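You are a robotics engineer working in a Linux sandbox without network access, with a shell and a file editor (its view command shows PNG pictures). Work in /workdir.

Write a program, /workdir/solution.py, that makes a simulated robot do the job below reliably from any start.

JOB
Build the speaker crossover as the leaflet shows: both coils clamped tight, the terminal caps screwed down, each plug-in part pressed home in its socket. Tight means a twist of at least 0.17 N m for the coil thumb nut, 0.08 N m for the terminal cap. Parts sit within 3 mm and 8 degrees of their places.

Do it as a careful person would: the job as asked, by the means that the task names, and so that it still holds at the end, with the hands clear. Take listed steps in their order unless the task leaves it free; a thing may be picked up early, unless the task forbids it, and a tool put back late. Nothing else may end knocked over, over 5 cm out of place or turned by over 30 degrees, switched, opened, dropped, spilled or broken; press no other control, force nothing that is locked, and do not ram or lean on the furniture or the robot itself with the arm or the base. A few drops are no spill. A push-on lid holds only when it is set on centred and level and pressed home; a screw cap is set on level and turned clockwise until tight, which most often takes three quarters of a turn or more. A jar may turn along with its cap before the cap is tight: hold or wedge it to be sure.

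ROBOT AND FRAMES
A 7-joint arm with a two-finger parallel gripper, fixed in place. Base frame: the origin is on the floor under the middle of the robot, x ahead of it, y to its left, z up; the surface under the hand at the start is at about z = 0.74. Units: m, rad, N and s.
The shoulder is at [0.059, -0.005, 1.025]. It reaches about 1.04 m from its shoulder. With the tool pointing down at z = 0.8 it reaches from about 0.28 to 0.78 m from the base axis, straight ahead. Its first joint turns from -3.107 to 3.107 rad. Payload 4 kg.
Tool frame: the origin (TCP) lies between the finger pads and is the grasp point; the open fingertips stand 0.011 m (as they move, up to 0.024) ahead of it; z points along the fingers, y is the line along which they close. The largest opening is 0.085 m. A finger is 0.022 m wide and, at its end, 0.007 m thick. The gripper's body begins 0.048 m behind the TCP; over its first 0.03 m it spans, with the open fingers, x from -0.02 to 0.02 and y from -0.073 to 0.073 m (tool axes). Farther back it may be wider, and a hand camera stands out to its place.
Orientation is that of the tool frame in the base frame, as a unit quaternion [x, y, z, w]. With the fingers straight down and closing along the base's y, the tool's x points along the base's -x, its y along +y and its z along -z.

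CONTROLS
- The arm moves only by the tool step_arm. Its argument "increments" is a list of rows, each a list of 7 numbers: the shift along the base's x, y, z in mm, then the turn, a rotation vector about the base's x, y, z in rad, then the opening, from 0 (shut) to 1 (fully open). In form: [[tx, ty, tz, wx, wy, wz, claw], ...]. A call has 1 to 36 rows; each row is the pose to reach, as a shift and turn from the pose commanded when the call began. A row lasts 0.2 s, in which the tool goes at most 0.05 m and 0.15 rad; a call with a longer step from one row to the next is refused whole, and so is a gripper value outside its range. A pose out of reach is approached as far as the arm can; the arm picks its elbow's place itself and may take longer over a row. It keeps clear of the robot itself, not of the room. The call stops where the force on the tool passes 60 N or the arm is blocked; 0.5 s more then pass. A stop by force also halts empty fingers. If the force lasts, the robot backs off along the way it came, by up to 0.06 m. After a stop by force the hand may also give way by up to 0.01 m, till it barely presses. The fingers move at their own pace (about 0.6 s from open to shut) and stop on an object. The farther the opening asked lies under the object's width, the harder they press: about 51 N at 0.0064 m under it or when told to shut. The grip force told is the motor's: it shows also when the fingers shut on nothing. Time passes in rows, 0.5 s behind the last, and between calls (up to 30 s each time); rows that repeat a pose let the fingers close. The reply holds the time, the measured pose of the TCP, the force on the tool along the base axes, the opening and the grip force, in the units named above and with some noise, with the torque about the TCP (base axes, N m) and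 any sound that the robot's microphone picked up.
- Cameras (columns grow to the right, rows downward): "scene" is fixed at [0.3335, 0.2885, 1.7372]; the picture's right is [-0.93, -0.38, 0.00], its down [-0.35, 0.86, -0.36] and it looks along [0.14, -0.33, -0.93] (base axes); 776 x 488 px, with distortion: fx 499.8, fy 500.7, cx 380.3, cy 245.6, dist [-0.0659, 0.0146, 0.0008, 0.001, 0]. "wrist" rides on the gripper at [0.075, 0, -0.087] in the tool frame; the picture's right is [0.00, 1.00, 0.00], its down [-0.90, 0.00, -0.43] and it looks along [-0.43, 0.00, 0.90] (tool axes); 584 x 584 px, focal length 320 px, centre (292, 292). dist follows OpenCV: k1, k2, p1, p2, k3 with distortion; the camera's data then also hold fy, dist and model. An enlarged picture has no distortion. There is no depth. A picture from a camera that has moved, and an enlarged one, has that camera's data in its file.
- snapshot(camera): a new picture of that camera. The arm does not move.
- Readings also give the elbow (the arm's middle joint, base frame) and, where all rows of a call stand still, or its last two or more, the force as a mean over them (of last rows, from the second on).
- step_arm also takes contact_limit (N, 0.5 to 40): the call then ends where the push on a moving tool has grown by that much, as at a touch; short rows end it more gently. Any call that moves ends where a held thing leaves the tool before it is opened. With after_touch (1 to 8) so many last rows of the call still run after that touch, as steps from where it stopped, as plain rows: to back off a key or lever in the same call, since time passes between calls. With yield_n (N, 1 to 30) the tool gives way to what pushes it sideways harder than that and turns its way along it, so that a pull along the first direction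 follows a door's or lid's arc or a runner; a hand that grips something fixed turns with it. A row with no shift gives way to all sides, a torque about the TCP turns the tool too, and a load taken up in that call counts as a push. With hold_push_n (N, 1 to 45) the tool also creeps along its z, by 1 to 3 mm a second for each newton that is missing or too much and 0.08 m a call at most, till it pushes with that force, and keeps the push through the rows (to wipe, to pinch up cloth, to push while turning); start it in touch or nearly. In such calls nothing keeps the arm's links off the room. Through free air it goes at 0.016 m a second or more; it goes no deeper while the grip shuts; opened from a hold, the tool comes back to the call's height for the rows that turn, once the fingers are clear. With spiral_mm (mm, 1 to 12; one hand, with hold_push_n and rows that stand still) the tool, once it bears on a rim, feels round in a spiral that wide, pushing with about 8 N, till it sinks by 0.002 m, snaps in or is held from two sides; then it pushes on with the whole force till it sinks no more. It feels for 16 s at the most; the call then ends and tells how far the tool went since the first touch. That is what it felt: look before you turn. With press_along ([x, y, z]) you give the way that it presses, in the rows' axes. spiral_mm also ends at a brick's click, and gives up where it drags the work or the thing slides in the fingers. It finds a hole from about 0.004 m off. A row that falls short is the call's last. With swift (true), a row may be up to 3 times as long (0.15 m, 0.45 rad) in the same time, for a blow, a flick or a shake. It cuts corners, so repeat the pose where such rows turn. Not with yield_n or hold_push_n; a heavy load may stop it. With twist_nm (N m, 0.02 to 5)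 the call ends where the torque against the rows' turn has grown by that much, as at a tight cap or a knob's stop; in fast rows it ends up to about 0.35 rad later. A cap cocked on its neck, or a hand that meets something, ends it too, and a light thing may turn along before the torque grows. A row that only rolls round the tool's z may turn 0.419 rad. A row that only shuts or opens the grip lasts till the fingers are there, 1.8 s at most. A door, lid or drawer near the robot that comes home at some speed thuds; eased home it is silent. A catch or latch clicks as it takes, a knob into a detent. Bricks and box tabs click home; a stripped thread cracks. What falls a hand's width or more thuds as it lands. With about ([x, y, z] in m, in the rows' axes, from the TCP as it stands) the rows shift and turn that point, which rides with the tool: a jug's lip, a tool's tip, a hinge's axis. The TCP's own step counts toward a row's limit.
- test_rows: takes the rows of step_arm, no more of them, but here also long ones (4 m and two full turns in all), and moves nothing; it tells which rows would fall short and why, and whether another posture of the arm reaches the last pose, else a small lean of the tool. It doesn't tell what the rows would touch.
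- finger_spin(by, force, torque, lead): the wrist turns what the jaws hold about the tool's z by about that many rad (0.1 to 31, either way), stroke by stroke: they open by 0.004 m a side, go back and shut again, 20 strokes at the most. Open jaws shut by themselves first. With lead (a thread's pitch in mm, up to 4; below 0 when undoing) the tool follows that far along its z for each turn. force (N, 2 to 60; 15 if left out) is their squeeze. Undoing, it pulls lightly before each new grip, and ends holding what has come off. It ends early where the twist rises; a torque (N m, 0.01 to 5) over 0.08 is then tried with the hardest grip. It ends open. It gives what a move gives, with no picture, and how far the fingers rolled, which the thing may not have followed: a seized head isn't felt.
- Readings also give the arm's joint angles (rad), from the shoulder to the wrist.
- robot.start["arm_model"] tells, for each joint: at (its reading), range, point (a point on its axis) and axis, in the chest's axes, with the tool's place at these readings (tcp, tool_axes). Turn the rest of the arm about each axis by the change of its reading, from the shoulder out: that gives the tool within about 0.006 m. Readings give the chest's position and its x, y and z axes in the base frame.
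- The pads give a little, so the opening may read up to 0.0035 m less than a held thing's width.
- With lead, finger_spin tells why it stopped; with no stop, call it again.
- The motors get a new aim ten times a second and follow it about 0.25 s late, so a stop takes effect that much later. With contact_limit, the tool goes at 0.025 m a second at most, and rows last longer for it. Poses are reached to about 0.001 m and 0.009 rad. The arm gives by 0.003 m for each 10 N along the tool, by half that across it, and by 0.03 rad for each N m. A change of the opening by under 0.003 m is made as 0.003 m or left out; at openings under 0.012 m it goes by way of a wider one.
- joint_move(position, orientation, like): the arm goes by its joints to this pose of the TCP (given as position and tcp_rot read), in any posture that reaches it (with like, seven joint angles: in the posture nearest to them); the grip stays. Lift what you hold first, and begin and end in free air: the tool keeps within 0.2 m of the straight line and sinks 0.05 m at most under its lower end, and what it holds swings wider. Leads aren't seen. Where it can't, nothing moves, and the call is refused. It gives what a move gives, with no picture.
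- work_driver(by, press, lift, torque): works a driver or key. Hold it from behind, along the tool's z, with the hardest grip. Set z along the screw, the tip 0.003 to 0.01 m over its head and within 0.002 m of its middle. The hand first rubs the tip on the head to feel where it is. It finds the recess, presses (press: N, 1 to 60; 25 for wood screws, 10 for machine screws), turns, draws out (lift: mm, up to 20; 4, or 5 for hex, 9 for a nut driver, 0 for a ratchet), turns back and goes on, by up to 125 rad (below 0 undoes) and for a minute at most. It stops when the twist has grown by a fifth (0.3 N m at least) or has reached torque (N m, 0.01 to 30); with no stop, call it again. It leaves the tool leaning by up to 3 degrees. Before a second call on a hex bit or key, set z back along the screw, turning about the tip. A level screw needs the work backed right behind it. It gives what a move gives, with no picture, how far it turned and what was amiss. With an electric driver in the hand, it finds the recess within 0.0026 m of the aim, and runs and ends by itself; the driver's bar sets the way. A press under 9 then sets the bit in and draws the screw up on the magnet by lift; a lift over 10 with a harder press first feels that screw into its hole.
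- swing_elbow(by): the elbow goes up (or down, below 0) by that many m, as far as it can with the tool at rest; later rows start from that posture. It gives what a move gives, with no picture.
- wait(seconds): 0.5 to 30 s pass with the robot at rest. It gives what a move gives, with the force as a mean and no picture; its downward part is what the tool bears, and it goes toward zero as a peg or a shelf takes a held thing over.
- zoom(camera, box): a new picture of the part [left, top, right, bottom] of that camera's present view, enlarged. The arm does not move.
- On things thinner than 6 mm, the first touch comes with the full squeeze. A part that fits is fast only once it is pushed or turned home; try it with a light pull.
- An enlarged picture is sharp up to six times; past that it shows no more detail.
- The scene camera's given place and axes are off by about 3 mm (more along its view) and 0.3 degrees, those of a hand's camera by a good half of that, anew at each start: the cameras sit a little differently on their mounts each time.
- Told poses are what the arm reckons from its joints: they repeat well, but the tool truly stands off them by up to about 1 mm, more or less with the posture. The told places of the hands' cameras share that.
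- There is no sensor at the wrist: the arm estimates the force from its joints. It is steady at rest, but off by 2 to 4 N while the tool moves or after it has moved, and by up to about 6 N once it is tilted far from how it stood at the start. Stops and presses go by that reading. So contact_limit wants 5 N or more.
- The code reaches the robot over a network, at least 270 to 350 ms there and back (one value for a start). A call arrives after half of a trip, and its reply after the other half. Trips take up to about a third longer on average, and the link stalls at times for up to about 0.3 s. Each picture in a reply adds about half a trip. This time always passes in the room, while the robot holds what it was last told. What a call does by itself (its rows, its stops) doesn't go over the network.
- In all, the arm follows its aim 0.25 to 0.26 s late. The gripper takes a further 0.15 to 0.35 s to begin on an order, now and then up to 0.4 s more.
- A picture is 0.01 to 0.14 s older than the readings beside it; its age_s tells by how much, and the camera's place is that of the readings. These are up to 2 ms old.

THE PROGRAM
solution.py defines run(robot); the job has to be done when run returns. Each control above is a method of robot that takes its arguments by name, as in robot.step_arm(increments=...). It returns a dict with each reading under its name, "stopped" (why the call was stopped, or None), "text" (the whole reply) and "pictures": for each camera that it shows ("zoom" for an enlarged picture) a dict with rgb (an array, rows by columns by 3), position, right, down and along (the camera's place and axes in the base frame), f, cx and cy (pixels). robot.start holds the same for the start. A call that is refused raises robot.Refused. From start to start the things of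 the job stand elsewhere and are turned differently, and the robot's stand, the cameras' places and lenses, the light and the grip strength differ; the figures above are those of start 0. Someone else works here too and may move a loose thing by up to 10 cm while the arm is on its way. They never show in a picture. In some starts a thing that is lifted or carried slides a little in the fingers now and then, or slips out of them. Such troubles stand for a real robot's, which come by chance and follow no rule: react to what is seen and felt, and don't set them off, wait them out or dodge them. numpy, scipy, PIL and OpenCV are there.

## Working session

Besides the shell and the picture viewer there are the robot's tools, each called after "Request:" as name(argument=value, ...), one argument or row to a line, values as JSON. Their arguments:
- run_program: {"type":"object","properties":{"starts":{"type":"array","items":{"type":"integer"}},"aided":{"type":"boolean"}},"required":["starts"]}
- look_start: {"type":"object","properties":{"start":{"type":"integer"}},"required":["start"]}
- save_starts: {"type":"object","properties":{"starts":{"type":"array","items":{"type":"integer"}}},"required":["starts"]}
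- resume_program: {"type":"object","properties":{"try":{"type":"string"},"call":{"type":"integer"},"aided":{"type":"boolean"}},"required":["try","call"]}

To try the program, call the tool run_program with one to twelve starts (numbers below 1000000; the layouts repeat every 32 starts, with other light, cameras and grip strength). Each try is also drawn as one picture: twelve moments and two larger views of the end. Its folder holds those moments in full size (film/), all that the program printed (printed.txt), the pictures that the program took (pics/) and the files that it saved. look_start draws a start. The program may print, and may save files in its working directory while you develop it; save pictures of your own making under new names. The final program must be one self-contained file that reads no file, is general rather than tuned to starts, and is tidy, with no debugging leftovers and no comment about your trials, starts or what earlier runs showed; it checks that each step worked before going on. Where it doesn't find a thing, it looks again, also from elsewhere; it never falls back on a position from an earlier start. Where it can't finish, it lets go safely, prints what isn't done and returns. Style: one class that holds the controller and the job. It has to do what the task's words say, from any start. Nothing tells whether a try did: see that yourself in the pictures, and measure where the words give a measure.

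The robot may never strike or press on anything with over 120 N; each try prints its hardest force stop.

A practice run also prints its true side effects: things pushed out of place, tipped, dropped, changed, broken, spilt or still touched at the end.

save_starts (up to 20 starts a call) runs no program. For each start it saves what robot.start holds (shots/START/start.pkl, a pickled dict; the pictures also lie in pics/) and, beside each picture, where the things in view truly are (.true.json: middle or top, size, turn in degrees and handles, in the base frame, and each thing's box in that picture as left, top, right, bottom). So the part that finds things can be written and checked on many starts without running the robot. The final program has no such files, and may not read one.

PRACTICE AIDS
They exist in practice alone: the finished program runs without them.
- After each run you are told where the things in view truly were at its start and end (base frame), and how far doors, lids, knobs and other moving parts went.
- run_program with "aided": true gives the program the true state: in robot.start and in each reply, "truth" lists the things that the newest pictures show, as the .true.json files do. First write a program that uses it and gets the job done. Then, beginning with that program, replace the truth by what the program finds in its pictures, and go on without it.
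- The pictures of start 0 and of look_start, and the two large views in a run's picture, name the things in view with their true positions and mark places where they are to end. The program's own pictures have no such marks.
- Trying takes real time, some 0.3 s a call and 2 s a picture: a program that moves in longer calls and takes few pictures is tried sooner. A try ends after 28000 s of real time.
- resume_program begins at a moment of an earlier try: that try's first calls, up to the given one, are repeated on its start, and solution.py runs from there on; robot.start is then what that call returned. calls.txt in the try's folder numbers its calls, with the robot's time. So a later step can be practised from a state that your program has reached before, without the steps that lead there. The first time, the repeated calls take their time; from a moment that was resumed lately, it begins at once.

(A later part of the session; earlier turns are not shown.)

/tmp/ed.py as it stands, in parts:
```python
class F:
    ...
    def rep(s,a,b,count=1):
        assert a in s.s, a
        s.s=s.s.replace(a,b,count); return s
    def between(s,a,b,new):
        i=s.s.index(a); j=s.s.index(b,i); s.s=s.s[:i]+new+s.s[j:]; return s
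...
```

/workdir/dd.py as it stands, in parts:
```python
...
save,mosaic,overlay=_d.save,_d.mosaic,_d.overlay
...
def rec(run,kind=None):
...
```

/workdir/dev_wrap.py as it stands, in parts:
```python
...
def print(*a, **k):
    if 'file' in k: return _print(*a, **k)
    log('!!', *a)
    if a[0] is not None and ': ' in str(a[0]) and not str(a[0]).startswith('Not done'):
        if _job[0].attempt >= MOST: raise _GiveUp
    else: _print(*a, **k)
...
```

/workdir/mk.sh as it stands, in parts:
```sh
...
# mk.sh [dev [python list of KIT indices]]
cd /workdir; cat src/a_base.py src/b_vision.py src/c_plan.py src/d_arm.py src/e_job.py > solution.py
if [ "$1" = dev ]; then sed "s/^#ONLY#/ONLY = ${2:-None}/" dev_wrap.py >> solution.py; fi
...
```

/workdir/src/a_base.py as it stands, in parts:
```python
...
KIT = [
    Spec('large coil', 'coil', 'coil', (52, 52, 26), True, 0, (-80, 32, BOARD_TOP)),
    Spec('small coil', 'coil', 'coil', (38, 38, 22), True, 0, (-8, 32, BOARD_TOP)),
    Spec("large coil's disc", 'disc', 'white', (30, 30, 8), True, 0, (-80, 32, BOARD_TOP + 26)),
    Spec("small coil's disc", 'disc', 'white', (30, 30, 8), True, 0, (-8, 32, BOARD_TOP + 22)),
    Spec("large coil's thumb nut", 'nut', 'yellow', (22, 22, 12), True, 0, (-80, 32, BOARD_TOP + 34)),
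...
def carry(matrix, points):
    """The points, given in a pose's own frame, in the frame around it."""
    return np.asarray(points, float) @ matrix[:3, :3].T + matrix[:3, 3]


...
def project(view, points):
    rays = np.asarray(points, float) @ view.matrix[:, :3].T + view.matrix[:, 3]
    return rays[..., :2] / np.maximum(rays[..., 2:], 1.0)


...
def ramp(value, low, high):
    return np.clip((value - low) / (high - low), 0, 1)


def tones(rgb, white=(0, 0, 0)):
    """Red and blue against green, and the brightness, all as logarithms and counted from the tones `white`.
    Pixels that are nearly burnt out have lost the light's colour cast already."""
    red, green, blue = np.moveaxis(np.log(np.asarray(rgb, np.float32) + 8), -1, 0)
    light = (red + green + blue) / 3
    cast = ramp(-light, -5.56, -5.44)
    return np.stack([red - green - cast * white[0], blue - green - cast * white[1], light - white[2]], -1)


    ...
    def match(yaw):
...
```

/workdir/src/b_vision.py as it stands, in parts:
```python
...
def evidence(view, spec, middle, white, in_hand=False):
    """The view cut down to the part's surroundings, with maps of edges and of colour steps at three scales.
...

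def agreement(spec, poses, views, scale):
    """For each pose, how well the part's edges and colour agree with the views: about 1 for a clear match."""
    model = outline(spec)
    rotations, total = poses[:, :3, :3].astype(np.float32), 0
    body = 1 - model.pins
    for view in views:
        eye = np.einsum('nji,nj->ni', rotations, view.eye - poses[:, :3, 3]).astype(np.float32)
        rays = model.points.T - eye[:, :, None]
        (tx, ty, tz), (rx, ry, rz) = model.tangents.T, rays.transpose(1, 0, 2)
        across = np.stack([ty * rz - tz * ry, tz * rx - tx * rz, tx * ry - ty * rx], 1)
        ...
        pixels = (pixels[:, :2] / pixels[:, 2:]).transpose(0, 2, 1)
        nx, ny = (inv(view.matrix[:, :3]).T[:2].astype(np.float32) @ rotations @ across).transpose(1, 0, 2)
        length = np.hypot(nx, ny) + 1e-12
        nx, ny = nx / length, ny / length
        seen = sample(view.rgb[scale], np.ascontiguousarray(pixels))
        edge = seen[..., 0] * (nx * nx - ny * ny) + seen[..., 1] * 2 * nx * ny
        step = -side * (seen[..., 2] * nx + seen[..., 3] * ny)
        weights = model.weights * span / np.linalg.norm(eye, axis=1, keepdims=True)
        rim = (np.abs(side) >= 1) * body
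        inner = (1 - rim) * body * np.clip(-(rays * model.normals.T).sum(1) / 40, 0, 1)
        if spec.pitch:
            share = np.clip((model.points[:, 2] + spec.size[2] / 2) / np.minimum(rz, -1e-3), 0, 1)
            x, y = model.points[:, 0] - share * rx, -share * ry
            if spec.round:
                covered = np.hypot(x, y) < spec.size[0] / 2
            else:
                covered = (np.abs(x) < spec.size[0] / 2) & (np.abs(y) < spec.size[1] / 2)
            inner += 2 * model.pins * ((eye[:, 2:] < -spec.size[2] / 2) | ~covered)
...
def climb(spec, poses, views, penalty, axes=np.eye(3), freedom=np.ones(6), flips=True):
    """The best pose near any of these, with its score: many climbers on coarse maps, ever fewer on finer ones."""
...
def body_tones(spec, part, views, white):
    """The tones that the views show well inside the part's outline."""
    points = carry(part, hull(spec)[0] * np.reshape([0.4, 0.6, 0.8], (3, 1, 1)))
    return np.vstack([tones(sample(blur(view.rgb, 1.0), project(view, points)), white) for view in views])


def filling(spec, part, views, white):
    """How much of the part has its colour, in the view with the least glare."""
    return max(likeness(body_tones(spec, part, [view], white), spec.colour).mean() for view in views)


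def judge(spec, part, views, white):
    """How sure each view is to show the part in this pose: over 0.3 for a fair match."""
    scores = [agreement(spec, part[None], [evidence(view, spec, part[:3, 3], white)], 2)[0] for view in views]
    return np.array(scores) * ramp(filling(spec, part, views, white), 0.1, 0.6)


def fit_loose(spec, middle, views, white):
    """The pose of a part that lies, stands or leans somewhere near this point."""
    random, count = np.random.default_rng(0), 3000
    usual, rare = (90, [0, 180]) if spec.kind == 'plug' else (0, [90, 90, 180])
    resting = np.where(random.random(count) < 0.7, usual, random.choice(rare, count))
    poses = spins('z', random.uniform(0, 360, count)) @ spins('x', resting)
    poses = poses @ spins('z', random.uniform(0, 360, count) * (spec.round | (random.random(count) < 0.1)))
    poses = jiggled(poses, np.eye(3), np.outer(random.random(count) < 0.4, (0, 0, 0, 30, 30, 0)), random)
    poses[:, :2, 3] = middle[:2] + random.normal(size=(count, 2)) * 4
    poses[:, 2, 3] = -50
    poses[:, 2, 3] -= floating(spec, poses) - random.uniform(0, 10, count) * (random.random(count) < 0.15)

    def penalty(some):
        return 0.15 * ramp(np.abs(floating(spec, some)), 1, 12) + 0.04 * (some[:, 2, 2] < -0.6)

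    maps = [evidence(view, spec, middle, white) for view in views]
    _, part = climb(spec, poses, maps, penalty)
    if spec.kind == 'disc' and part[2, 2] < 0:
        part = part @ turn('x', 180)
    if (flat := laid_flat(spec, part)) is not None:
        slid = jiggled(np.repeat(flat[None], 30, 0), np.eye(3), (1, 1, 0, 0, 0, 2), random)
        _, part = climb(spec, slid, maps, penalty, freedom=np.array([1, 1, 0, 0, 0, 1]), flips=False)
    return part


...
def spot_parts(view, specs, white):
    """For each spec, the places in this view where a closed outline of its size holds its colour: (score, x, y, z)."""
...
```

```bash
cd /workdir && cat dd.py; cat /tmp/sv.py; cat /tmp/ed.py; for r in 77 78 84; do echo == $r; grep -E "seen|!!" runs/032_start$r/log.txt | cut -c1-200; done
```

```text
"""offline access to a dev run's data.pkl"""
import sys,glob,pickle,time,re
import numpy as np,cv2
exec(''.join(open(f'/workdir/src/{f}.py').read() for f in ('a_base','b_vision','c_plan','d_arm','e_job')))
import devdata as _d
save,mosaic,overlay=_d.save,_d.mosaic,_d.overlay
np.set_printoptions(precision=1,suppress=True,linewidth=200)
SPEC={s.name:s for s in KIT}
def rec(run,kind=None):
    d=pickle.load(open(f'/workdir/runs/{run}/data.pkl','rb'))['data']
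    out=[]
    for r in d:
        if kind in (None,r['kind']):
            r['views']=[View(cv2.imdecode(v[0],1),v[1],v[2]) for v in r['views']];r['run']=run
            if 'spec' in r: r['spec']=SPEC[r['spec']]
            out.append(r)
    return out
import sys;sys.path.insert(0,'/workdir')
from dd import *
import json
NM={'large copper coil':[0],'small copper coil':[1],'coil clamp disc':[2,3],'coil thumb nut':[4,5],'terminal cap':[6,7],'cement resistor':[8,9],'speaker relay':[10],'speaker fuse':[11],'film capacitor':[12],'midrange capacitor':[13],'bass capacitor':[14]}
def truth(run):
    s=int(run.split('start')[1])%32;fr=pickle.load(open(f'runs/{run}/data.pkl','rb'))['frame'];T={}
    for f in glob.glob(f'shots/{s}/pics/*.true.json'):
        j=json.load(open(f));j=j if isinstance(j,list) else j.get('things',j)
        for t in j:
            if t['name'] in NM: T[tuple(np.round(t['centre'],2))]=(t['name'],carry(inv(fr),np.array(t['centre'])*1000))
    return list(T.values())
def check(run,parts):
    return [(n[:12],p.round()[:2].tolist()) for n,p in truth(run) if not any(KIT[i].name in parts and np.linalg.norm(parts[KIT[i].name][:2,3]-p[:2])<12 for i in NM[n])]
if __name__=='__main__':
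  for run in sys.argv[1:]:
    r=rec(run,'survey')[0];print(run,len(truth(run)),r['white'].round(2).tolist(),check(run,r['parts']))
class F:
    def __init__(s,n): s.n='/workdir/'+n; s.s=open(s.n).read()
    def rep(s,a,b,count=1):
        assert a in s.s, a
        s.s=s.s.replace(a,b,count); return s
    def between(s,a,b,new):
        i=s.s.index(a); j=s.s.index(b,i); s.s=s.s[:i]+new+s.s[j:]; return s
    def __enter__(s): return s
    def __exit__(s,t,*a):
        if t is None: open(s.n,'w').write(s.s)
== 77
  69.8 !! MISSED black terminal cap [-159.8 -203.7 18.0]
  69.8 !! MISSED relay [161.8 -181.3 15.0]
 100.9   seen [-203.2 96.9 22.1] z[-0.00 -0.00 1.00] x[-0.42 0.91 -0.00] large coi [0.51 0.38] flat err[-0.4 0.0 0.1] tilt0
 111.1   seen [-186.4 -18.1 20.1] z[-0.00 -0.00 1.00] x[0.77 0.63 0.00] small coi [0.45 0.43] flat err[-0.6 0.1 0.1] tilt0
 119.8   seen [-354.0 70.5 11.2] z[-0.53 -0.00 0.85] x[0.69 0.57 0.44] large coi [0.78 0.78]  err[-0.1 -0.0 0.2] tilt32
 129.7   seen [-211.9 -172.3 13.2] z[-0.00 -0.00 1.00] x[-0.74 -0.67 -0.00] small coi [0.78 0.76] flat err[0.6 -0.4 0.1] tilt0
 142.6   seen [67.2 -178.8 15.2] z[-0.00 0.00 1.00] x[-0.60 0.80 -0.00] large coi [0.61 0.64] flat err[0.3 0.4 0.1] tilt0
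 152.5   seen [-91.0 -175.7 15.2] z[0.00 0.00 1.00] x[0.94 0.33 -0.00] small coi [0.62 0.64] flat err[-0.4 0.6 0.1] tilt0
 163.2   seen [-369.9 -62.1 9.9] z[-0.99 0.11 -0.07] x[-0.00 -0.51 -0.86] red termi [0.69 0.68]  err[0.1 -0.5 0.9] tilt90
 171.8   seen [-159.8 -204.3 18.1] z[0.00 0.00 1.00] x[0.03 1.00 -0.00] black ter [0.41 0.43] flat err[0.0 -0.6 0.1] tilt0
 181.3   seen [106.4 -140.6 14.5] z[1.00 0.00 -0.00] x[-0.00 1.00 0.00] white res [0.74 0.71] flat err[0.0 0.8 0.5] tilt90
 192.9   seen [286.9 -209.7 14.5] z[0.89 0.46 -0.00] x[-0.46 0.89 -0.00] grey resi [0.55 0.50] flat err[0.8 0.3 0.5] tilt90
 203.6   seen [158.7 -179.4 15.5] z[-0.88 0.47 -0.00] x[-0.47 -0.88 0.00] relay [0.65 0.61] flat err[0.4 0.1 0.5] tilt90
 213.4   seen [193.6 -105.5 13.8] z[-0.30 0.95 0.03] x[-0.95 -0.30 -0.00] fuse [0.29 0.65] flat err[0.3 0.2 -0.4] tilt88
 223.5   seen [214.7 123.4 14.0] z[0.64 0.71 -0.29] x[-0.76 0.61 -0.22] film capa [0.66 0.76]  err[-0.0 -0.0 0.1] tilt106
 232.2   seen [184.2 63.7 17.8] z[-0.90 -0.43 0.00] x[0.13 -0.27 -0.95] midrange  [0.53 0.55] flat err[0.6 -0.4 -0.3] tilt90
 242.2   seen [261.0 66.8 21.2] z[0.55 -0.84 -0.00] x[0.25 0.17 0.95] bass capa [0.51 0.56] flat err[1.1 0.5 -0.8] tilt90
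== 78
  66.8 !! MISSED black terminal cap [4.9 -239.8 10.0]
  94.7   seen [-279.8 124.5 32.2] z[0.00 -1.00 -0.05] x[-0.19 0.05 -0.98] large coi [0.00 0.00]  err[-66.2 63.7 11.1] tilt0
  94.7 !! large coil it is not where it was seen
 102.4   seen [-212.3 61.0 20.1] z[-0.00 -0.00 1.00] x[-0.97 -0.23 -0.00] small coi [0.47 0.49] flat err[1.3 0.2 -0.9] tilt0
 111.9   seen [-263.5 -192.2 13.2] z[-0.00 0.00 1.00] x[-0.87 -0.49 0.00] large coi [0.89 0.90] flat err[1.0 0.4 -0.9] tilt0
 121.8   seen [-117.6 -169.1 13.2] z[0.00 -0.00 1.00] x[-0.28 0.96 0.00] small coi [0.83 0.84] flat err[0.7 0.1 -0.9] tilt0
 131.0   seen [-257.7 -96.3 15.2] z[0.00 0.00 1.00] x[0.60 0.80 -0.00] large coi [0.62 0.63] flat err[1.0 -0.0 -0.9] tilt0
 139.6   seen [-331.8 -119.4 15.2] z[0.00 0.00 1.00] x[-0.46 -0.89 0.00] small coi [0.63 0.62] flat err[0.9 0.2 -0.9] tilt0
 149.9   seen [65.4 -146.9 18.1] z[-0.00 0.00 1.00] x[-0.44 0.90 -0.00] red termi [0.54 0.56] flat err[0.6 -0.9 -0.9] tilt0
 157.7   seen [5.6 -240.1 9.2] z[0.00 0.00 1.00] x[-0.62 0.78 -0.00] black ter [0.38 0.36] flat err[0.7 -0.4 -0.9] tilt0
 168.0   seen [364.3 -152.1 7.2] z[0.98 -0.09 -0.17] x[0.09 1.00 0.00] white res [0.77 0.75]  err[1.0 -0.7 -1.1] tilt100
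 176.5   seen [253.9 -102.6 14.5] z[-0.97 0.23 -0.00] x[-0.23 -0.97 -0.00] grey resi [0.68 0.57] flat err[0.8 -1.1 -0.5] tilt90
 186.9   seen [145.6 -162.7 15.5] z[0.94 0.34 -0.00] x[-0.34 0.94 -0.00] relay [0.69 0.68] flat err[1.2 -0.4 -0.5] tilt90
 197.5   seen [265.1 -187.8 13.8] z[0.54 -0.84 0.03] x[0.84 0.54 0.00] fuse [0.75 0.48] flat err[1.3 -1.1 -1.4] tilt88
 208.0   seen [267.4 -20.6 16.5] z[-0.99 0.17 -0.00] x[-0.17 -0.99 0.00] film capa [0.64 0.74] flat err[0.9 -0.5 -0.5] tilt90
 218.8   seen [205.3 57.1 17.8] z[-0.79 0.61 -0.00] x[0.14 0.18 0.97] midrange  [0.55 0.51] flat err[0.5 -0.8 -1.2] tilt90
 226.0   seen [338.4 207.7 12.2] z[-0.79 0.62 0.00] x[-0.48 -0.62 0.62] bass capa [0.59 0.50] flat err[1.0 -0.3 -1.8] tilt90
== 84
  67.0 !! MISSED relay [132.7 -185.1 15.0]
  98.5   seen [-273.9 111.7 22.1] z[-0.00 0.00 1.00] x[0.78 -0.63 0.00] large coi [0.41 0.52] flat err[-0.5 -0.2 0.1] tilt0
 107.7   seen [-115.9 114.5 21.0] z[-0.05 -0.02 1.00] x[0.35 -0.94 -0.00] small coi [0.42 0.59]  err[-0.2 0.4 0.9] tilt0
 117.3   seen [-317.2 -192.6 13.2] z[-0.00 0.00 1.00] x[-0.24 0.97 -0.00] large coi [0.78 0.72] flat err[0.2 -0.7 0.1] tilt0
 128.8   seen [47.9 -149.9 13.2] z[-0.00 0.00 1.00] x[1.00 -0.00 0.00] small coi [0.80 0.74] flat err[-0.1 -0.2 0.1] tilt0
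 138.6   seen [-371.2 -60.7 6.2] z[0.00 0.00 1.00] x[-0.96 -0.27 0.00] large coi [0.63 0.67] flat err[0.1 0.3 0.1] tilt0
 148.8   seen [-71.4 -149.9 15.2] z[0.00 0.00 1.00] x[-0.61 0.79 -0.00] small coi [0.61 0.64] flat err[-0.5 -0.4 0.1] tilt0
 158.2   seen [98.9 -242.9 9.2] z[0.00 0.00 1.00] x[-0.86 0.52 -0.00] red termi [0.47 0.48] flat err[0.3 -0.7 0.1] tilt0
 166.7   seen [222.7 -105.3 18.1] z[-0.00 0.00 1.00] x[-0.48 -0.88 0.00] black ter [0.30 0.32] flat err[-0.4 -0.6 0.1] tilt0
 176.3   seen [171.4 -235.1 10.8] z[0.35 -0.87 -0.34] x[0.94 0.33 0.12] white res [0.82 0.70]  err[0.3 -0.3 0.1] tilt110
 185.2   seen [179.3 -32.3 14.5] z[-1.00 -0.09 0.00] x[0.09 -1.00 -0.00] grey resi [0.50 0.62] flat err[0.7 -0.4 0.5] tilt90
 195.6   seen [136.5 -184.0 15.5] z[0.92 0.40 -0.00] x[-0.40 0.92 0.00] relay [0.43 0.31] flat err[0.2 -0.5 0.5] tilt90
 203.9   seen [-74.3 -192.6 13.8] z[0.98 -0.20 0.03] x[0.20 0.98 -0.00] fuse [0.77 0.67] flat err[0.0 -0.8 -0.4] tilt88
 213.1   seen [296.6 70.6 16.5] z[-0.97 0.23 0.00] x[-0.23 -0.97 0.00] film capa [0.53 0.64] flat err[0.0 0.2 0.5] tilt90
 221.0   seen [243.7 48.5 17.8] z[-0.87 0.50 -0.00] x[-0.01 -0.02 -1.00] midrange  [0.48 0.60] flat err[-0.4 -0.2 -0.2] tilt90
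 232.3   seen [229.0 -21.2 21.3] z[-0.98 -0.17 -0.00] x[-0.01 0.06 1.00] bass capa [0.50 0.49] flat err[-0.2 0.3 0.3] tilt90
```

```bash
cd /workdir && export OMP_NUM_THREADS=1 && cat devdata.py | head -60; cat > /tmp/m1.py <<'E'
import sys;sys.path.insert(0,'/workdir')
from dd import *
cases=[('032_start77',7,(-159.8,-203.7,18)),('032_start77',10,(159,-179,15)),('032_start78',7,(5,-240,10)),('032_start84',10,(136,-184,15))]
tiles=[]
for run,i,p in cases:
    r=rec(run,'survey')[0];spec=KIT[i];p=np.array(p,float)
    print(run,spec.name,r['white'].round(2).tolist())
    for v in r['views']:
        px=project(v,p)
        if np.abs(px-292).max()<292-25:
            f=spot_parts(v,[spec],r['white'])[0]
            near=[(round(float(s),2),round(x),round(y)) for s,x,y,z in f if np.hypot(x-p[0],y-p[1])<20]
            c=px.round().astype(int);im=cv2.getRectSubPix(v.rgb,(70,70),tuple(map(float,px)))
            t=tones(cv2.getRectSubPix(v.rgb,(7,7),tuple(map(float,px))),r['white']).reshape(-1,3).mean(0)
            print('  ',c,near,len(f),cv2.getRectSubPix(v.rgb,(7,7),tuple(map(float,px))).reshape(-1,3).mean(0),t.round(2).tolist())
            tiles.append(cv2.resize(im,(210,210),interpolation=cv2.INTER_CUBIC))
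while len(tiles)%5: tiles.append(0*tiles[0])
cv2.imwrite('pics/a.png',np.vstack([np.hstack(tiles[i:i+5]) for i in range(0,len(tiles),5)])[...,::-1])
E
python /tmp/m1.py
```

```text
import sys,glob,pickle,time,re
import numpy as np,cv2
def lib(*files):
    g={}
    exec(compile(''.join(open(f'/workdir/src/{f}.py').read() for f in files),'lib','exec'),g)
    return g
globals().update({k:v for k,v in lib(*[f for f in ('a_base','b_vision','c_plan') if glob.glob(f'/workdir/src/{f}.py')]).items() if not k.startswith('__')})
np.set_printoptions(precision=1,suppress=True,linewidth=200)
FILES={int(re.search(r'start(\d+)',f).group(1)):f for f in sorted(glob.glob('/workdir/runs/01[56]*/data.pkl'))}
def load(s):
    d=pickle.load(open(FILES[s],'rb'))
    def V(p):
        p=dict(p);p['rgb']=cv2.imdecode(p['rgb'],1);return make_view(p,inv(d['frame'])@camera_pose(p)@d['err'])
    d['survey']=[V(p) for p in d['survey']]
    d['close']=[(dict(t,P=carry(inv(d['frame']),np.array(t['centre'])*1000)),[V(p) for p in ps]) for t,ps in d['close']]
    return d
def save(ims,cols,f='/workdir/pics/a.png'):
    ims=list(ims);ims+=[0*ims[0]]*(-len(ims)%cols)
    cv2.imwrite(f,np.clip(np.vstack([np.hstack(ims[i:i+cols]) for i in range(0,len(ims),cols)]),0,255).astype('u1')[...,::-1])
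def mosaic(views,xs,ys,z):
    x,y=np.meshgrid(xs,ys);best=np.full(x.shape,1e9);out=np.zeros((*x.shape,3),'f4')
    for v in views:
        im=top_view(v,xs,ys,z);d=np.hypot(x-v.eye[0],y-v.eye[1])+1e9*(cv2.erode(im.sum(2),np.ones((3,3)))==0)
        m=d<best;out[m]=im[m];best[m]=d[m]
    return out
def white_of(d):
    return np.median(tones(mosaic(d['survey'],np.arange(-340,-130,4.),np.arange(-215,100,4.),9)).reshape(-1,3),0)
def spec_of(t,v,W):
    n=t['name'];P=t['P'].copy();P[2]=t['foot_top_z'][1]*1000-742
    g=np.linspace(-3,3,5);c=np.median(tones(sample(v.rgb,project(v,P+np.dstack([*np.meshgrid(g,g),np.zeros((5,5))])))).reshape(-1,3),0)-W
    k={'large copper coil':0,'small copper coil':1,'coil clamp disc':2,'coil thumb nut':4,'terminal cap':6 if c[0]>.3 else 7,'cement resistor':8 if c[2]>.1 else 9,'speaker relay':10,'speaker fuse':11,'film capacitor':12,'midrange capacitor':13,'bass capacitor':14}[n]
    return KIT[k]
def overlay(v,spec,T,size=174,txt=''):
    m=outline(spec);eye=carry(inv(T),v.eye);r=m.points-eye;a=np.cross(m.tangents,r);a/=np.linalg.norm(a,axis=1,keepdims=True)
    side=np.clip(m.sides+(a*m.normals).sum(1),-1,1);q=project(v,carry(T,m.points+a*(side*m.radii)[:,None]))
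    c=project(v,T[:3,3]);sc=np.linalg.norm(v.matrix[0,:3]-v.matrix[2,:3]*(v.matrix[0,:3]@v.matrix[2,:3]))/np.linalg.norm(eye);z=size/((max(spec.size)*1.2+18)*sc)
    M=np.array([[z,0,size/2-z*c[0]],[0,z,size/2-z*c[1]]]);im=cv2.warpAffine(v.rgb,M,(size,size)).copy()
    for p,s,n,rr,pin in zip(q@M[:,:2].T+M[:,2],side,m.normals,r,m.pins):
        if abs(s)>=1 or n@rr<0: cv2.circle(im,tuple((p*8).astype(int)),6 if size<300 else 10,(0,255,255) if pin else (255,0,255) if abs(s)>=1 else (255,255,0),-1,cv2.LINE_AA,3)
    cv2.putText(im,txt,(2,11),0,.38,(255,255,255),1,cv2.LINE_AA);return im
def errors(t,spec,T):
    c=carry(T,(0,0,-4 if spec.pitch else 0));tilt=np.degrees(np.arccos(T[2,2]))
    if spec.kind in('disc','nut') and tilt>90: tilt=180-tilt
    return c-t['P'],tilt-t['tilt']
032_start77 black terminal cap [-0.05999999865889549, 0.05999999865889549, 5.239999771118164]
   [398 206] [(0.62, -159, -201)] 11 [128.4 131.9 145.9] [0.029999999329447746, 0.03999999910593033, -0.2800000011920929]
032_start77 relay [-0.05999999865889549, 0.05999999865889549, 5.239999771118164]
   [375 373] [(0.33, 158, -179)] 1 [254.8 192.7 138.1] [0.33000001311302185, -0.3700000047683716, 0.03999999910593033]
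032_start78 black terminal cap [-0.03999999910593033, -0.019999999552965164, 5.059999942779541]
   [534 344] [(0.71, 5, -239)] 3 [100.6 102.6 102.6] [0.019999999552965164, 0.019999999552965164, -0.36000001430511475]
   [233 490] [(0.68, 5, -239)] 5 [101.3 103.3 103.8] [0.019999999552965164, 0.029999999329447746, -0.36000001430511475]
032_start84 relay [0.009999999776482582, -0.07999999821186066, 5.28000020980835]
   [362 304] [] 0 [254.5 188.6 114.3] [0.2800000011920929, -0.4000000059604645, -0.05999999865889549]
```

View /workdir/pics/a.png

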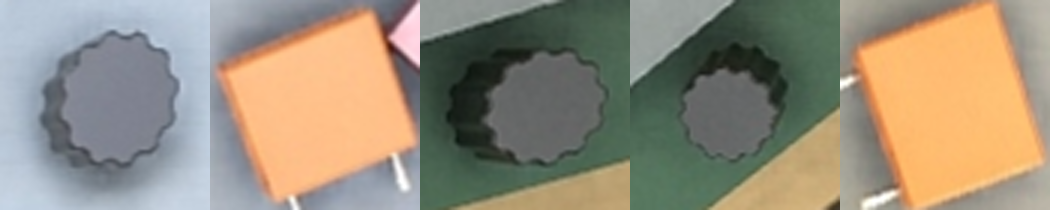

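```bash
cd /workdir && export OMP_NUM_THREADS=1 && cat > /tmp/m2.py <<'E'
import sys;sys.path.insert(0,'/workdir')
from dd import *
cases=[('032_start77',7,(-159.8,-203.7,18)),('032_start77',7,None),('032_start78',7,(5,-240,10)),('032_start78',7,None)]
tiles=[]
for run,i,p in cases:
    r=rec(run,'survey')[0];spec=KIT[i];p=np.array(p,float) if p else r['parts'][spec.name][:3,3]
    near=[v for v in r['views'] if np.abs(project(v,p)-292).max()<292-18];near=sorted(near,key=lambda v:np.linalg.norm(v.eye-p))[:3]
    T=fit_loose(spec,p,near,r['white'])
    print(run,spec.name,p,T[:3,3],T[:3,2],judge(spec,T,near,r['white']).round(2).tolist(),filling(spec,T,near,r['white']))
    for v in near:
        px=project(v,p)
        f=spot_parts(v,[spec],r['white'])[0]
        print('   ',[(round(float(s),2),round(x),round(y)) for s,x,y,z in f if np.hypot(x-p[0],y-p[1])<20])
        tiles.append(cv2.resize(cv2.getRectSubPix(v.rgb,(140,140),tuple(map(float,px))),(210,210),interpolation=cv2.INTER_CUBIC))
        tiles.append(overlay(v,spec,T,210))
save(tiles,6)
E
python /tmp/m2.py
```

```text
032_start77 black terminal cap [-159.8 -203.7   18. ] [-160.2 -203.9   18.1] [-0. -0.  1.] [0.23999999463558197] 0.40589136
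    [(0.62, -159, -201)]
032_start77 black terminal cap [-388.8  202.8   11.4] [-388.8  202.7   11.3] [-1.  -0.   0.2] [0.3799999952316284] 1.0
    [(0.27, -389, 199)]
032_start78 black terminal cap [   5. -240.   10.] [   5.1 -239.9    9.2] [ 0. -0.  1.] [0.23999999463558197, 0.27000001072883606] 0.568207
    [(0.68, 5, -239)]
    [(0.71, 5, -239)]
032_start78 black terminal cap [-388.3 -244.3   11.1] [-388.7 -244.6    9.8] [-0.   1.  -0.2] [0.38999998569488525] 1.0
    [(0.28, -388, -239)]
```

View /workdir/pics/a.png

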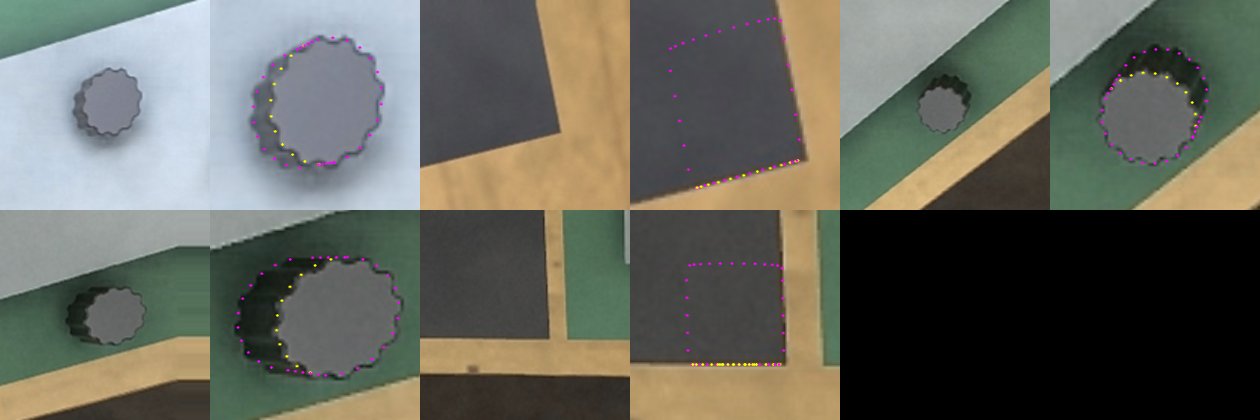

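```bash
cd /workdir && export OMP_NUM_THREADS=1 && cp -r src /tmp/src_032 && cat > /tmp/e.py <<'E'
import sys;sys.path.insert(0,'/tmp')
from ed import F
with F('src/b_vision.py') as f:
    f.rep('''def agreement(spec, poses, views, scale):
    """For each pose, how well the part's edges and colour agree with the views: about 1 for a clear match."""''','''def agreement(spec, poses, views, scale, facing=None):
    """For each pose, how well the part's edges and colour agree with the views: about 1 for a clear match.
    With `facing`, an angle in the picture, only that side of the outline counts."""''')
    f.rep('''        rim = (np.abs(side) >= 1) * body
''','''        if facing is not None:
            weights *= ramp(side * (nx * np.cos(facing) + ny * np.sin(facing)), 0.3, 1)
        rim = (np.abs(side) >= 1) * body
''')
with F('src/a_base.py') as f:
    f.rep('''    Pixels that are nearly burnt out have lost the light's colour cast already."""''','''    A pixel that is nearly burnt out has lost the light's colour cast, and a burnt-out red is redder than it reads."""''')
    f.rep('''    cast = ramp(-light, -5.56, -5.44)
    return np.stack([red - green - cast * white[0],''','''    cast, redness = ramp(-light, -5.56, -5.44), (red - green) * (1 + 0.5 * ramp(red, 5.52, 5.56))
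    return np.stack([redness - cast * white[0],''')
E
python /tmp/e.py; ls runs | tr '\n' ' '; cat > /tmp/m3.py <<'E'
import sys;sys.path.insert(0,'/workdir')
from dd import *
def sect(spec,T,views,white):
    return np.array([[agreement(spec,T[None],[e],2,a)[0] for a in np.arange(8)*np.pi/4] for e in [evidence(v,spec,T[:3,3],white) for v in views]])
out={}
for run in sorted(glob.glob('runs/03[2]*')+glob.glob('runs/02[79]*')):
    run=run[5:]
    try: R=rec(run,'loose')
    except Exception as e: continue
    for r in R:
        spec,T=r['spec'],r['T'];t=r['truth']
        ok=t is not None and np.linalg.norm(carry(T,(0,0,-4*bool(spec.pitch)))-t['P'])<4
        s=sect(spec,T,r['views'],r['white']).min(1);j=judge(spec,T,r['views'],r['white'])
        out.setdefault((spec.name,ok),[]).append((round(float(s.max()),2),round(float(s.min()),2),round(float(j.min()),2),run[1:3]+run[9:]))
for k,v in sorted(out.items()): print(k,len(v),sorted(v)[:4] if k[1] else sorted(v)[-4:])
for run in ('032_start77','032_start78'):
    r=rec(run,'survey')[0];spec=KIT[7];T=r['parts'][spec.name];p=T[:3,3]
    near=[v for v in r['views'] if np.abs(project(v,p)-292).max()<292-18]
    print(sect(spec,T,near,r['white']).round(2).tolist())
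E
python /tmp/m3.py
```

```text
002_start0 003_start0 004_start0 005_start0 006_start0 007_start0 008_start0 010_start0 011_start0 012_start0 013_start0 014_start0 015_start0 015_start11 015_start13 015_start3 015_start8 015_start9 016_start15 016_start18 016_start21 016_start3 016_start4 016_start7 016_start8 017_start0 017_start4 018_start0 018_start4 019_start0 019_start18 020_start0 020_start11 020_start15 020_start3 020_start7 020_start9 021_start3 021_start9 022_start0 022_start3 022_start9 023_start0 023_start15 023_start5 023_start9 024_start0 024_start15 024_start5 024_start9 025_start0 026_start0 027_start0 027_start1 027_start15 027_start2 027_start4 027_start5 027_start7 027_start9 028_start1 029_start1 029_start12 029_start19 029_start2 029_start4 029_start6 029_start7 029_start9 032_start48 032_start72 032_start74 032_start77 032_start78 032_start82 032_start84 032_start85 ('bass capacitor', np.False_) 1 [(-0.0, -0.03, 0.0, '3274')]
('bass capacitor', np.True_) 64 [(0.06, -0.02, 0.12, '3248'), (0.23, 0.16, 0.53, '272'), (0.24, 0.11, 0.4, '270'), (0.24, 0.2, 0.5, '272')]
('black terminal cap', np.False_) 1 [(-0.0, -0.01, 0.0, '272')]
('black terminal cap', np.True_) 16 [(0.16, 0.12, 0.3, '270'), (0.18, 0.16, 0.34, '3274'), (0.19, 0.11, 0.29, '3284'), (0.19, 0.14, 0.36, '3282')]
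('film capacitor', np.True_) 32 [(0.32, 0.18, 0.6, '3285'), (0.33, 0.29, 0.55, '299'), (0.33, 0.32, 0.53, '2919'), (0.34, 0.29, 0.51, '2919')]
('fuse', np.True_) 22 [(0.27, 0.23, 0.46, '272'), (0.29, 0.17, 0.28, '3277'), (0.34, 0.28, 0.58, '3282'), (0.34, 0.31, 0.62, '277')]
('grey resistor', np.True_) 18 [(0.11, 0.05, 0.36, '272'), (0.13, 0.1, 0.51, '271'), (0.18, 0.15, 0.46, '270'), (0.19, 0.1, 0.43, '270')]
('large coil', np.False_) 1 [(-0.01, -0.02, 0.0, '3278')]
('large coil', np.True_) 17 [(0.13, 0.1, 0.31, '3272'), (0.14, 0.12, 0.4, '272'), (0.16, 0.13, 0.38, '279'), (0.16, 0.14, 0.4, '274')]
("large coil's disc", np.True_) 17 [(0.5, 0.34, 0.6, '270'), (0.52, 0.42, 0.66, '3272'), (0.52, 0.5, 0.67, '272'), (0.53, 0.47, 0.72, '272')]
("large coil's thumb nut", np.True_) 17 [(0.16, 0.12, 0.52, '274'), (0.17, 0.15, 0.59, '3285'), (0.19, 0.16, 0.6, '3248'), (0.19, 0.18, 0.56, '3282')]
('midrange capacitor', np.True_) 57 [(0.12, 0.11, 0.36, '296'), (0.12, 0.11, 0.39, '272'), (0.13, 0.06, 0.37, '2919'), (0.13, 0.1, 0.42, '274')]
('red terminal cap', np.True_) 15 [(0.33, 0.2, 0.48, '3282'), (0.35, 0.33, 0.45, '3284'), (0.42, 0.36, 0.48, '3285'), (0.42, 0.37, 0.47, '274')]
('relay', np.True_) 47 [(0.3, 0.28, 0.56, '3285'), (0.33, 0.13, 0.56, '271'), (0.34, 0.32, 0.54, '272'), (0.35, 0.32, 0.58, '3277')]
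('small coil', np.True_) 22 [(0.11, 0.07, 0.32, '3248'), (0.11, 0.1, 0.39, '272'), (0.12, 0.12, 0.45, '3278'), (0.13, 0.13, 0.37, '272')]
("small coil's disc", np.True_) 15 [(0.5, 0.48, 0.7, '3248'), (0.52, 0.45, 0.69, '3272'), (0.53, 0.43, 0.62, '274'), (0.56, 0.51, 0.76, '3277')]
("small coil's thumb nut", np.True_) 19 [(0.15, 0.14, 0.54, '274'), (0.16, 0.15, 0.53, '274'), (0.17, 0.17, 0.59, '3282'), (0.18, 0.17, 0.59, '272')]
('white resistor', np.True_) 18 [(0.35, 0.31, 0.71, '3277'), (0.37, 0.04, 0.57, '3248'), (0.38, 0.06, 0.56, '271'), (0.39, 0.23, 0.75, '3278')]
[[0.6499999761581421, 0.7699999809265137, 0.8199999928474426, 0.25, 0.0, -0.0, -0.0, 0.4699999988079071]]
[[0.6499999761581421, 0.7699999809265137, 0.8700000047683716, 0.46000000834465027, 0.019999999552965164, 0.009999999776482582, 0.009999999776482582, 0.33000001311302185]]
```

```bash
cd /workdir && export OMP_NUM_THREADS=1 && cat > /tmp/e.py <<'E'
import sys;sys.path.insert(0,'/tmp')
from ed import F
with F('src/b_vision.py') as f:
    f.between('def judge(','def fit_loose(','''def judge(spec, part, views, white):
    """How sure each view is to show the part in this pose: over 0.3 for a fair match.
    An outline that lacks one side in all views is rather the corner of something larger."""
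    maps = [evidence(view, spec, part[:3, 3], white) for view in views]
    scores = np.array([agreement(spec, part[None], [one], 2)[0] for one in maps])
    closed = max(min(agreement(spec, part[None], [one], 2, angle)[0] for angle in np.arange(8) * np.pi / 4) for one in maps)
    return scores * ramp(filling(spec, part, views, white), 0.1, 0.6) * ramp(closed, -0.02, 0.09)


''')
E
python /tmp/e.py; grep -A3 "bass" runs/032_start48/log.txt | cut -c1-200; grep -i -E "moved|bass" runs/032_start48/*.txt | cut -c1-200| head; cat > /tmp/m4.py <<'E'
import sys;sys.path.insert(0,'/workdir')
from dd import *
r=rec('032_start48','loose')[-1];spec=r['spec'];print(r['white'])
for v in r['views']: print(np.percentile(body_tones(spec,r['T'],[v],r['white']).reshape(-1,3),[10,50,90],axis=0).round(2).tolist())
save([overlay(v,spec,r['T'],400) for v in r['views']],2)
E
python /tmp/m4.py
```

```text
 243.3   seen [197.9 -24.4 21.3] z[-0.73 -0.69 -0.00] x[-0.00 0.00 1.00] bass capa [0.45 0.12] flat err[-0.6 0.2 -3.5] tilt90
 243.3 !! bass capacitor it is not where it was seen
runs/032_start48/log.txt: 243.3   seen [197.9 -24.4 21.3] z[-0.73 -0.69 -0.00] x[-0.00 0.00 1.00] bass capa [0.45 0.12] flat err[-0.6 0.2 -3.5] tilt90
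runs/032_start48/log.txt: 243.3 !! bass capacitor it is not where it was seen
[ 0.  -0.1  4.9]
[[-0.38, 0.47, -0.5], [-0.28, 0.5, -0.34], [-0.24, 0.56, -0.29]]
[[-0.41, 0.45, -0.7], [-0.34, 0.53, -0.48], [-0.23, 0.58, -0.2]]
```

View /workdir/pics/a.png

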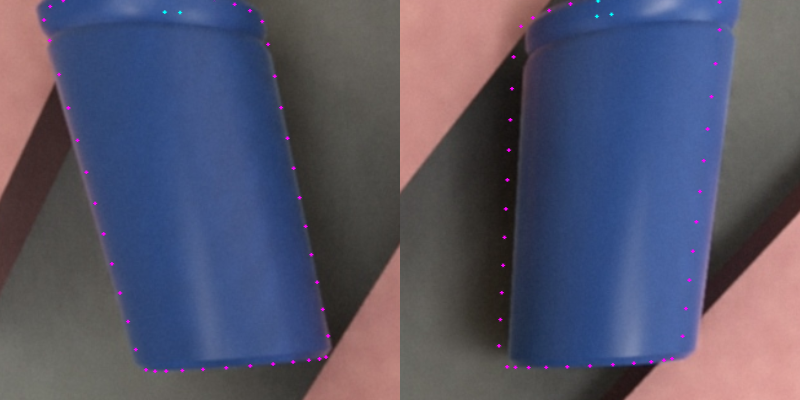

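```bash
cd /workdir && export OMP_NUM_THREADS=1 && cat > /tmp/m5.py <<'E'
import sys;sys.path.insert(0,'/workdir')
import dd
from dd import *
_c=dd.climb;S=[]
def c(*a,**k):
    r=_c(*a,**k);S.append(r);return r
dd.climb=c
out=[]
for run in sys.argv[1:]:
    for r in rec(run[5:],'loose'):
        S.clear();spec=r['spec'];t=r['truth']
        if t is None: continue
        T=dd.fit_loose(spec,r['middle'],r['views'],r['white'])
        e=[(carry(x[1],(0,0,-4*bool(spec.pitch)))-t['P']).round(1).tolist() for x in S]
        if len(S)>1: out.append((round(S[1][0]/S[0][0],2),run[5:],spec.name,e))
        if np.linalg.norm(e[-1])>2.5: print('BAD',run,spec.name,e,judge(spec,T,r['views'],r['white']))
for o in sorted(out)[:10]: print(o)
print(len(out))
E
(python /tmp/m5.py runs/032_start{48,72,74,77} > /tmp/o1 &  python /tmp/m5.py runs/032_start{78,82,84,85} > /tmp/o2; wait); cat /tmp/o1 /tmp/o2
```

```text
BAD runs/032_start48 bass capacitor [[0.2, -0.3, -1.0], [0.6, -1.1, -3.5]] [0.2 0.4]
BAD runs/032_start72 small coil [[-1.5, 0.2, 2.0]] [0.4 0.4]
BAD runs/032_start74 bass capacitor [[-70.0, 2.6, -3.9], [-51.4, 2.7, -4.7]] [0. 0.]
(np.float64(0.54), '032_start48', 'bass capacitor', [[0.2, -0.3, -1.0], [0.6, -1.1, -3.5]])
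(np.float64(0.8), '032_start74', 'bass capacitor', [[-70.0, 2.6, -3.9], [-51.4, 2.7, -4.7]])
(np.float64(0.82), '032_start74', 'fuse', [[0.2, -0.4, 0.6], [0.2, -0.1, -0.4]])
(np.float64(0.82), '032_start77', 'large coil', [[0.1, -0.0, 1.1], [-0.4, 0.1, 0.1]])
(np.float64(0.82), '032_start77', 'small coil', [[-0.3, 0.6, 0.5], [-0.6, 0.2, 0.1]])
(np.float64(0.86), '032_start48', 'small coil', [[0.5, -0.6, -0.4], [0.4, -0.9, -0.7]])
(np.float64(0.9), '032_start77', 'fuse', [[0.3, -0.1, 0.3], [0.3, 0.2, -0.4]])
(np.float64(0.91), '032_start72', 'grey resistor', [[-0.7, 0.6, 1.9], [-0.8, 0.7, 1.8]])
(np.float64(0.91), '032_start74', 'relay', [[0.1, 0.4, 0.5], [0.1, 0.4, 0.5]])
(np.float64(0.94), '032_start72', 'large coil', [[-1.3, -0.0, 1.4], [-1.1, -0.2, 1.4]])
49
BAD runs/032_start78 large coil [[-74.9, 63.7, 11.1]] [0. 0.]
(np.float64(0.79), '032_start85', 'large coil', [[1.2, -0.7, 0.3], [1.0, -0.8, 0.1]])
(np.float64(0.79), '032_start85', 'small coil', [[0.9, -0.1, -0.1], [0.6, -0.3, 0.1]])
(np.float64(0.84), '032_start84', 'small coil', [[-0.3, 0.2, 1.0], [-0.0, 0.3, 0.1]])
(np.float64(0.88), '032_start82', 'fuse', [[-0.1, -0.8, -0.4], [-0.1, -0.8, -0.9]])
(np.float64(0.88), '032_start84', 'film capacitor', [[-0.0, 0.4, -0.3], [-0.0, 0.3, 0.5]])
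(np.float64(0.88), '032_start85', 'fuse', [[-0.4, -0.6, 0.3], [-0.5, -0.6, -0.4]])
(np.float64(0.91), '032_start78', 'small coil', [[1.2, 0.5, -0.9], [1.3, 0.2, -0.9]])
(np.float64(0.91), '032_start84', 'large coil', [[-0.5, -0.2, 0.7], [-0.5, -0.1, 0.1]])
(np.float64(0.93), '032_start78', 'fuse', [[1.3, -1.2, -1.0], [1.3, -1.1, -1.4]])
(np.float64(0.93), '032_start84', 'relay', [[0.2, -0.5, 0.3], [0.2, -0.5, 0.5]])
52
```

```bash
cd /workdir && export OMP_NUM_THREADS=1 && cat > /tmp/e.py <<'E'
import sys;sys.path.insert(0,'/tmp')
from ed import F
with F('src/b_vision.py') as f:
    f.rep("    _, part = climb(spec, poses, maps, penalty)\n","    score, part = climb(spec, poses, maps, penalty)\n")
    f.rep('''        _, part = climb(spec, slid, maps, penalty, freedom=np.array([1, 1, 0, 0, 0, 1]), flips=False)
''','''        flat_score, flat = climb(spec, slid, maps, penalty, freedom=np.array([1, 1, 0, 0, 0, 1]), flips=False)
        if flat_score > 0.7 * score:
            return flat
''')
E
python /tmp/e.py; for r in runs/027_* runs/029_*; do echo -n "$r $(grep -m1 calibrated $r/log.txt | awk '{print $6}') : "; grep proud $r/log.txt | awk '$3<1.5 && $3>-3{printf "%s ",$3}'; echo; done
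```

```text
runs/027_start0 0.1] : -0.47 -0.57 -0.57 -0.57 -0.77 -0.77 -0.07 -0.07 -0.17 -0.57 -0.37 -0.37 -0.27 -0.37 -0.47 -0.67 -0.37 -0.47 0.43 -0.57 
runs/027_start1 0.4] : -1.05 -1.05 -1.15 -1.15 -1.05 -1.05 -0.55 -0.75 -1.05 -1.15 -0.95 -0.95 -0.85 -1.05 -1.05 -0.95 
runs/027_start15 -0.2] : -0.43 -0.43 -0.43 -0.43 -0.43 -0.43 0.07 0.17 -0.33 -0.13 -0.23 -0.33 -0.33 -0.33 -0.03 -0.13 0.17 -0.03 -0.03 -0.43 1.07 -0.23 
runs/027_start2 0.3] : -1.24 -1.04 -1.14 -1.14 -1.14 -1.04 -0.64 -0.64 -0.84 -0.94 -0.74 -0.94 -0.66 -1.06 -1.16 -0.76 -1.06 
runs/027_start4 -0.0] : -0.84 -0.74 -0.84 -1.04 -0.84 -0.74 -0.44 -0.44 -0.74 -0.94 -0.84 -0.74 0.45 -0.65 -0.55 -0.45 
runs/027_start5 -0.3] : -0.42 -0.62 -0.52 -0.62 -0.52 -0.32 0.08 -0.02 -0.72 -0.62 -0.32 -0.62 -0.22 -0.12 0.58 -0.32 0.58 0.08 
runs/027_start7 -0.1] : -0.37 -0.67 -0.37 -0.37 -0.37 -0.67 0.13 -0.07 -0.27 -0.47 -0.47 -0.57 0.93 -0.37 -0.27 -0.47 0.83 0.13 
runs/027_start9 -0.1] : -0.85 -0.95 -0.75 -0.95 -0.75 -0.75 -0.35 -0.15 -0.15 -0.25 -0.25 -0.45 -0.15 -0.45 -0.25 -0.15 -0.65 -0.55 
runs/029_start1 0.3] : -0.43 -0.73 -0.83 -0.93 -0.43 -0.63 -0.43 -0.83 
runs/029_start12 0.4] : -0.99 -0.79 -0.89 -1.09 -0.39 -0.89 -0.89 -1.09 
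runs/029_start19 0.5] : 0.89 -0.41 -0.71 -0.81 -0.11 -0.71 -0.61 -0.81 
runs/029_start2 0.2] : 0.02 -0.68 -0.88 -0.68 -0.98 -0.78 -0.38 -0.58 
runs/029_start4 -0.1] : -0.51 -0.61 -0.51 -0.61 -0.11 -0.51 -0.81 -0.71 
runs/029_start6 0.1] : -0.67 -0.77 -0.67 -0.67 0.13 -0.37 -0.67 -0.57 
runs/029_start7 0.0] : -0.51 -0.71 -0.71 -0.21 -0.51 0.59 -0.11 
runs/029_start9 -0.2] : -0.60 -0.80 -0.50 -0.60 -0.10 -0.30 -0.80 -0.70 
```

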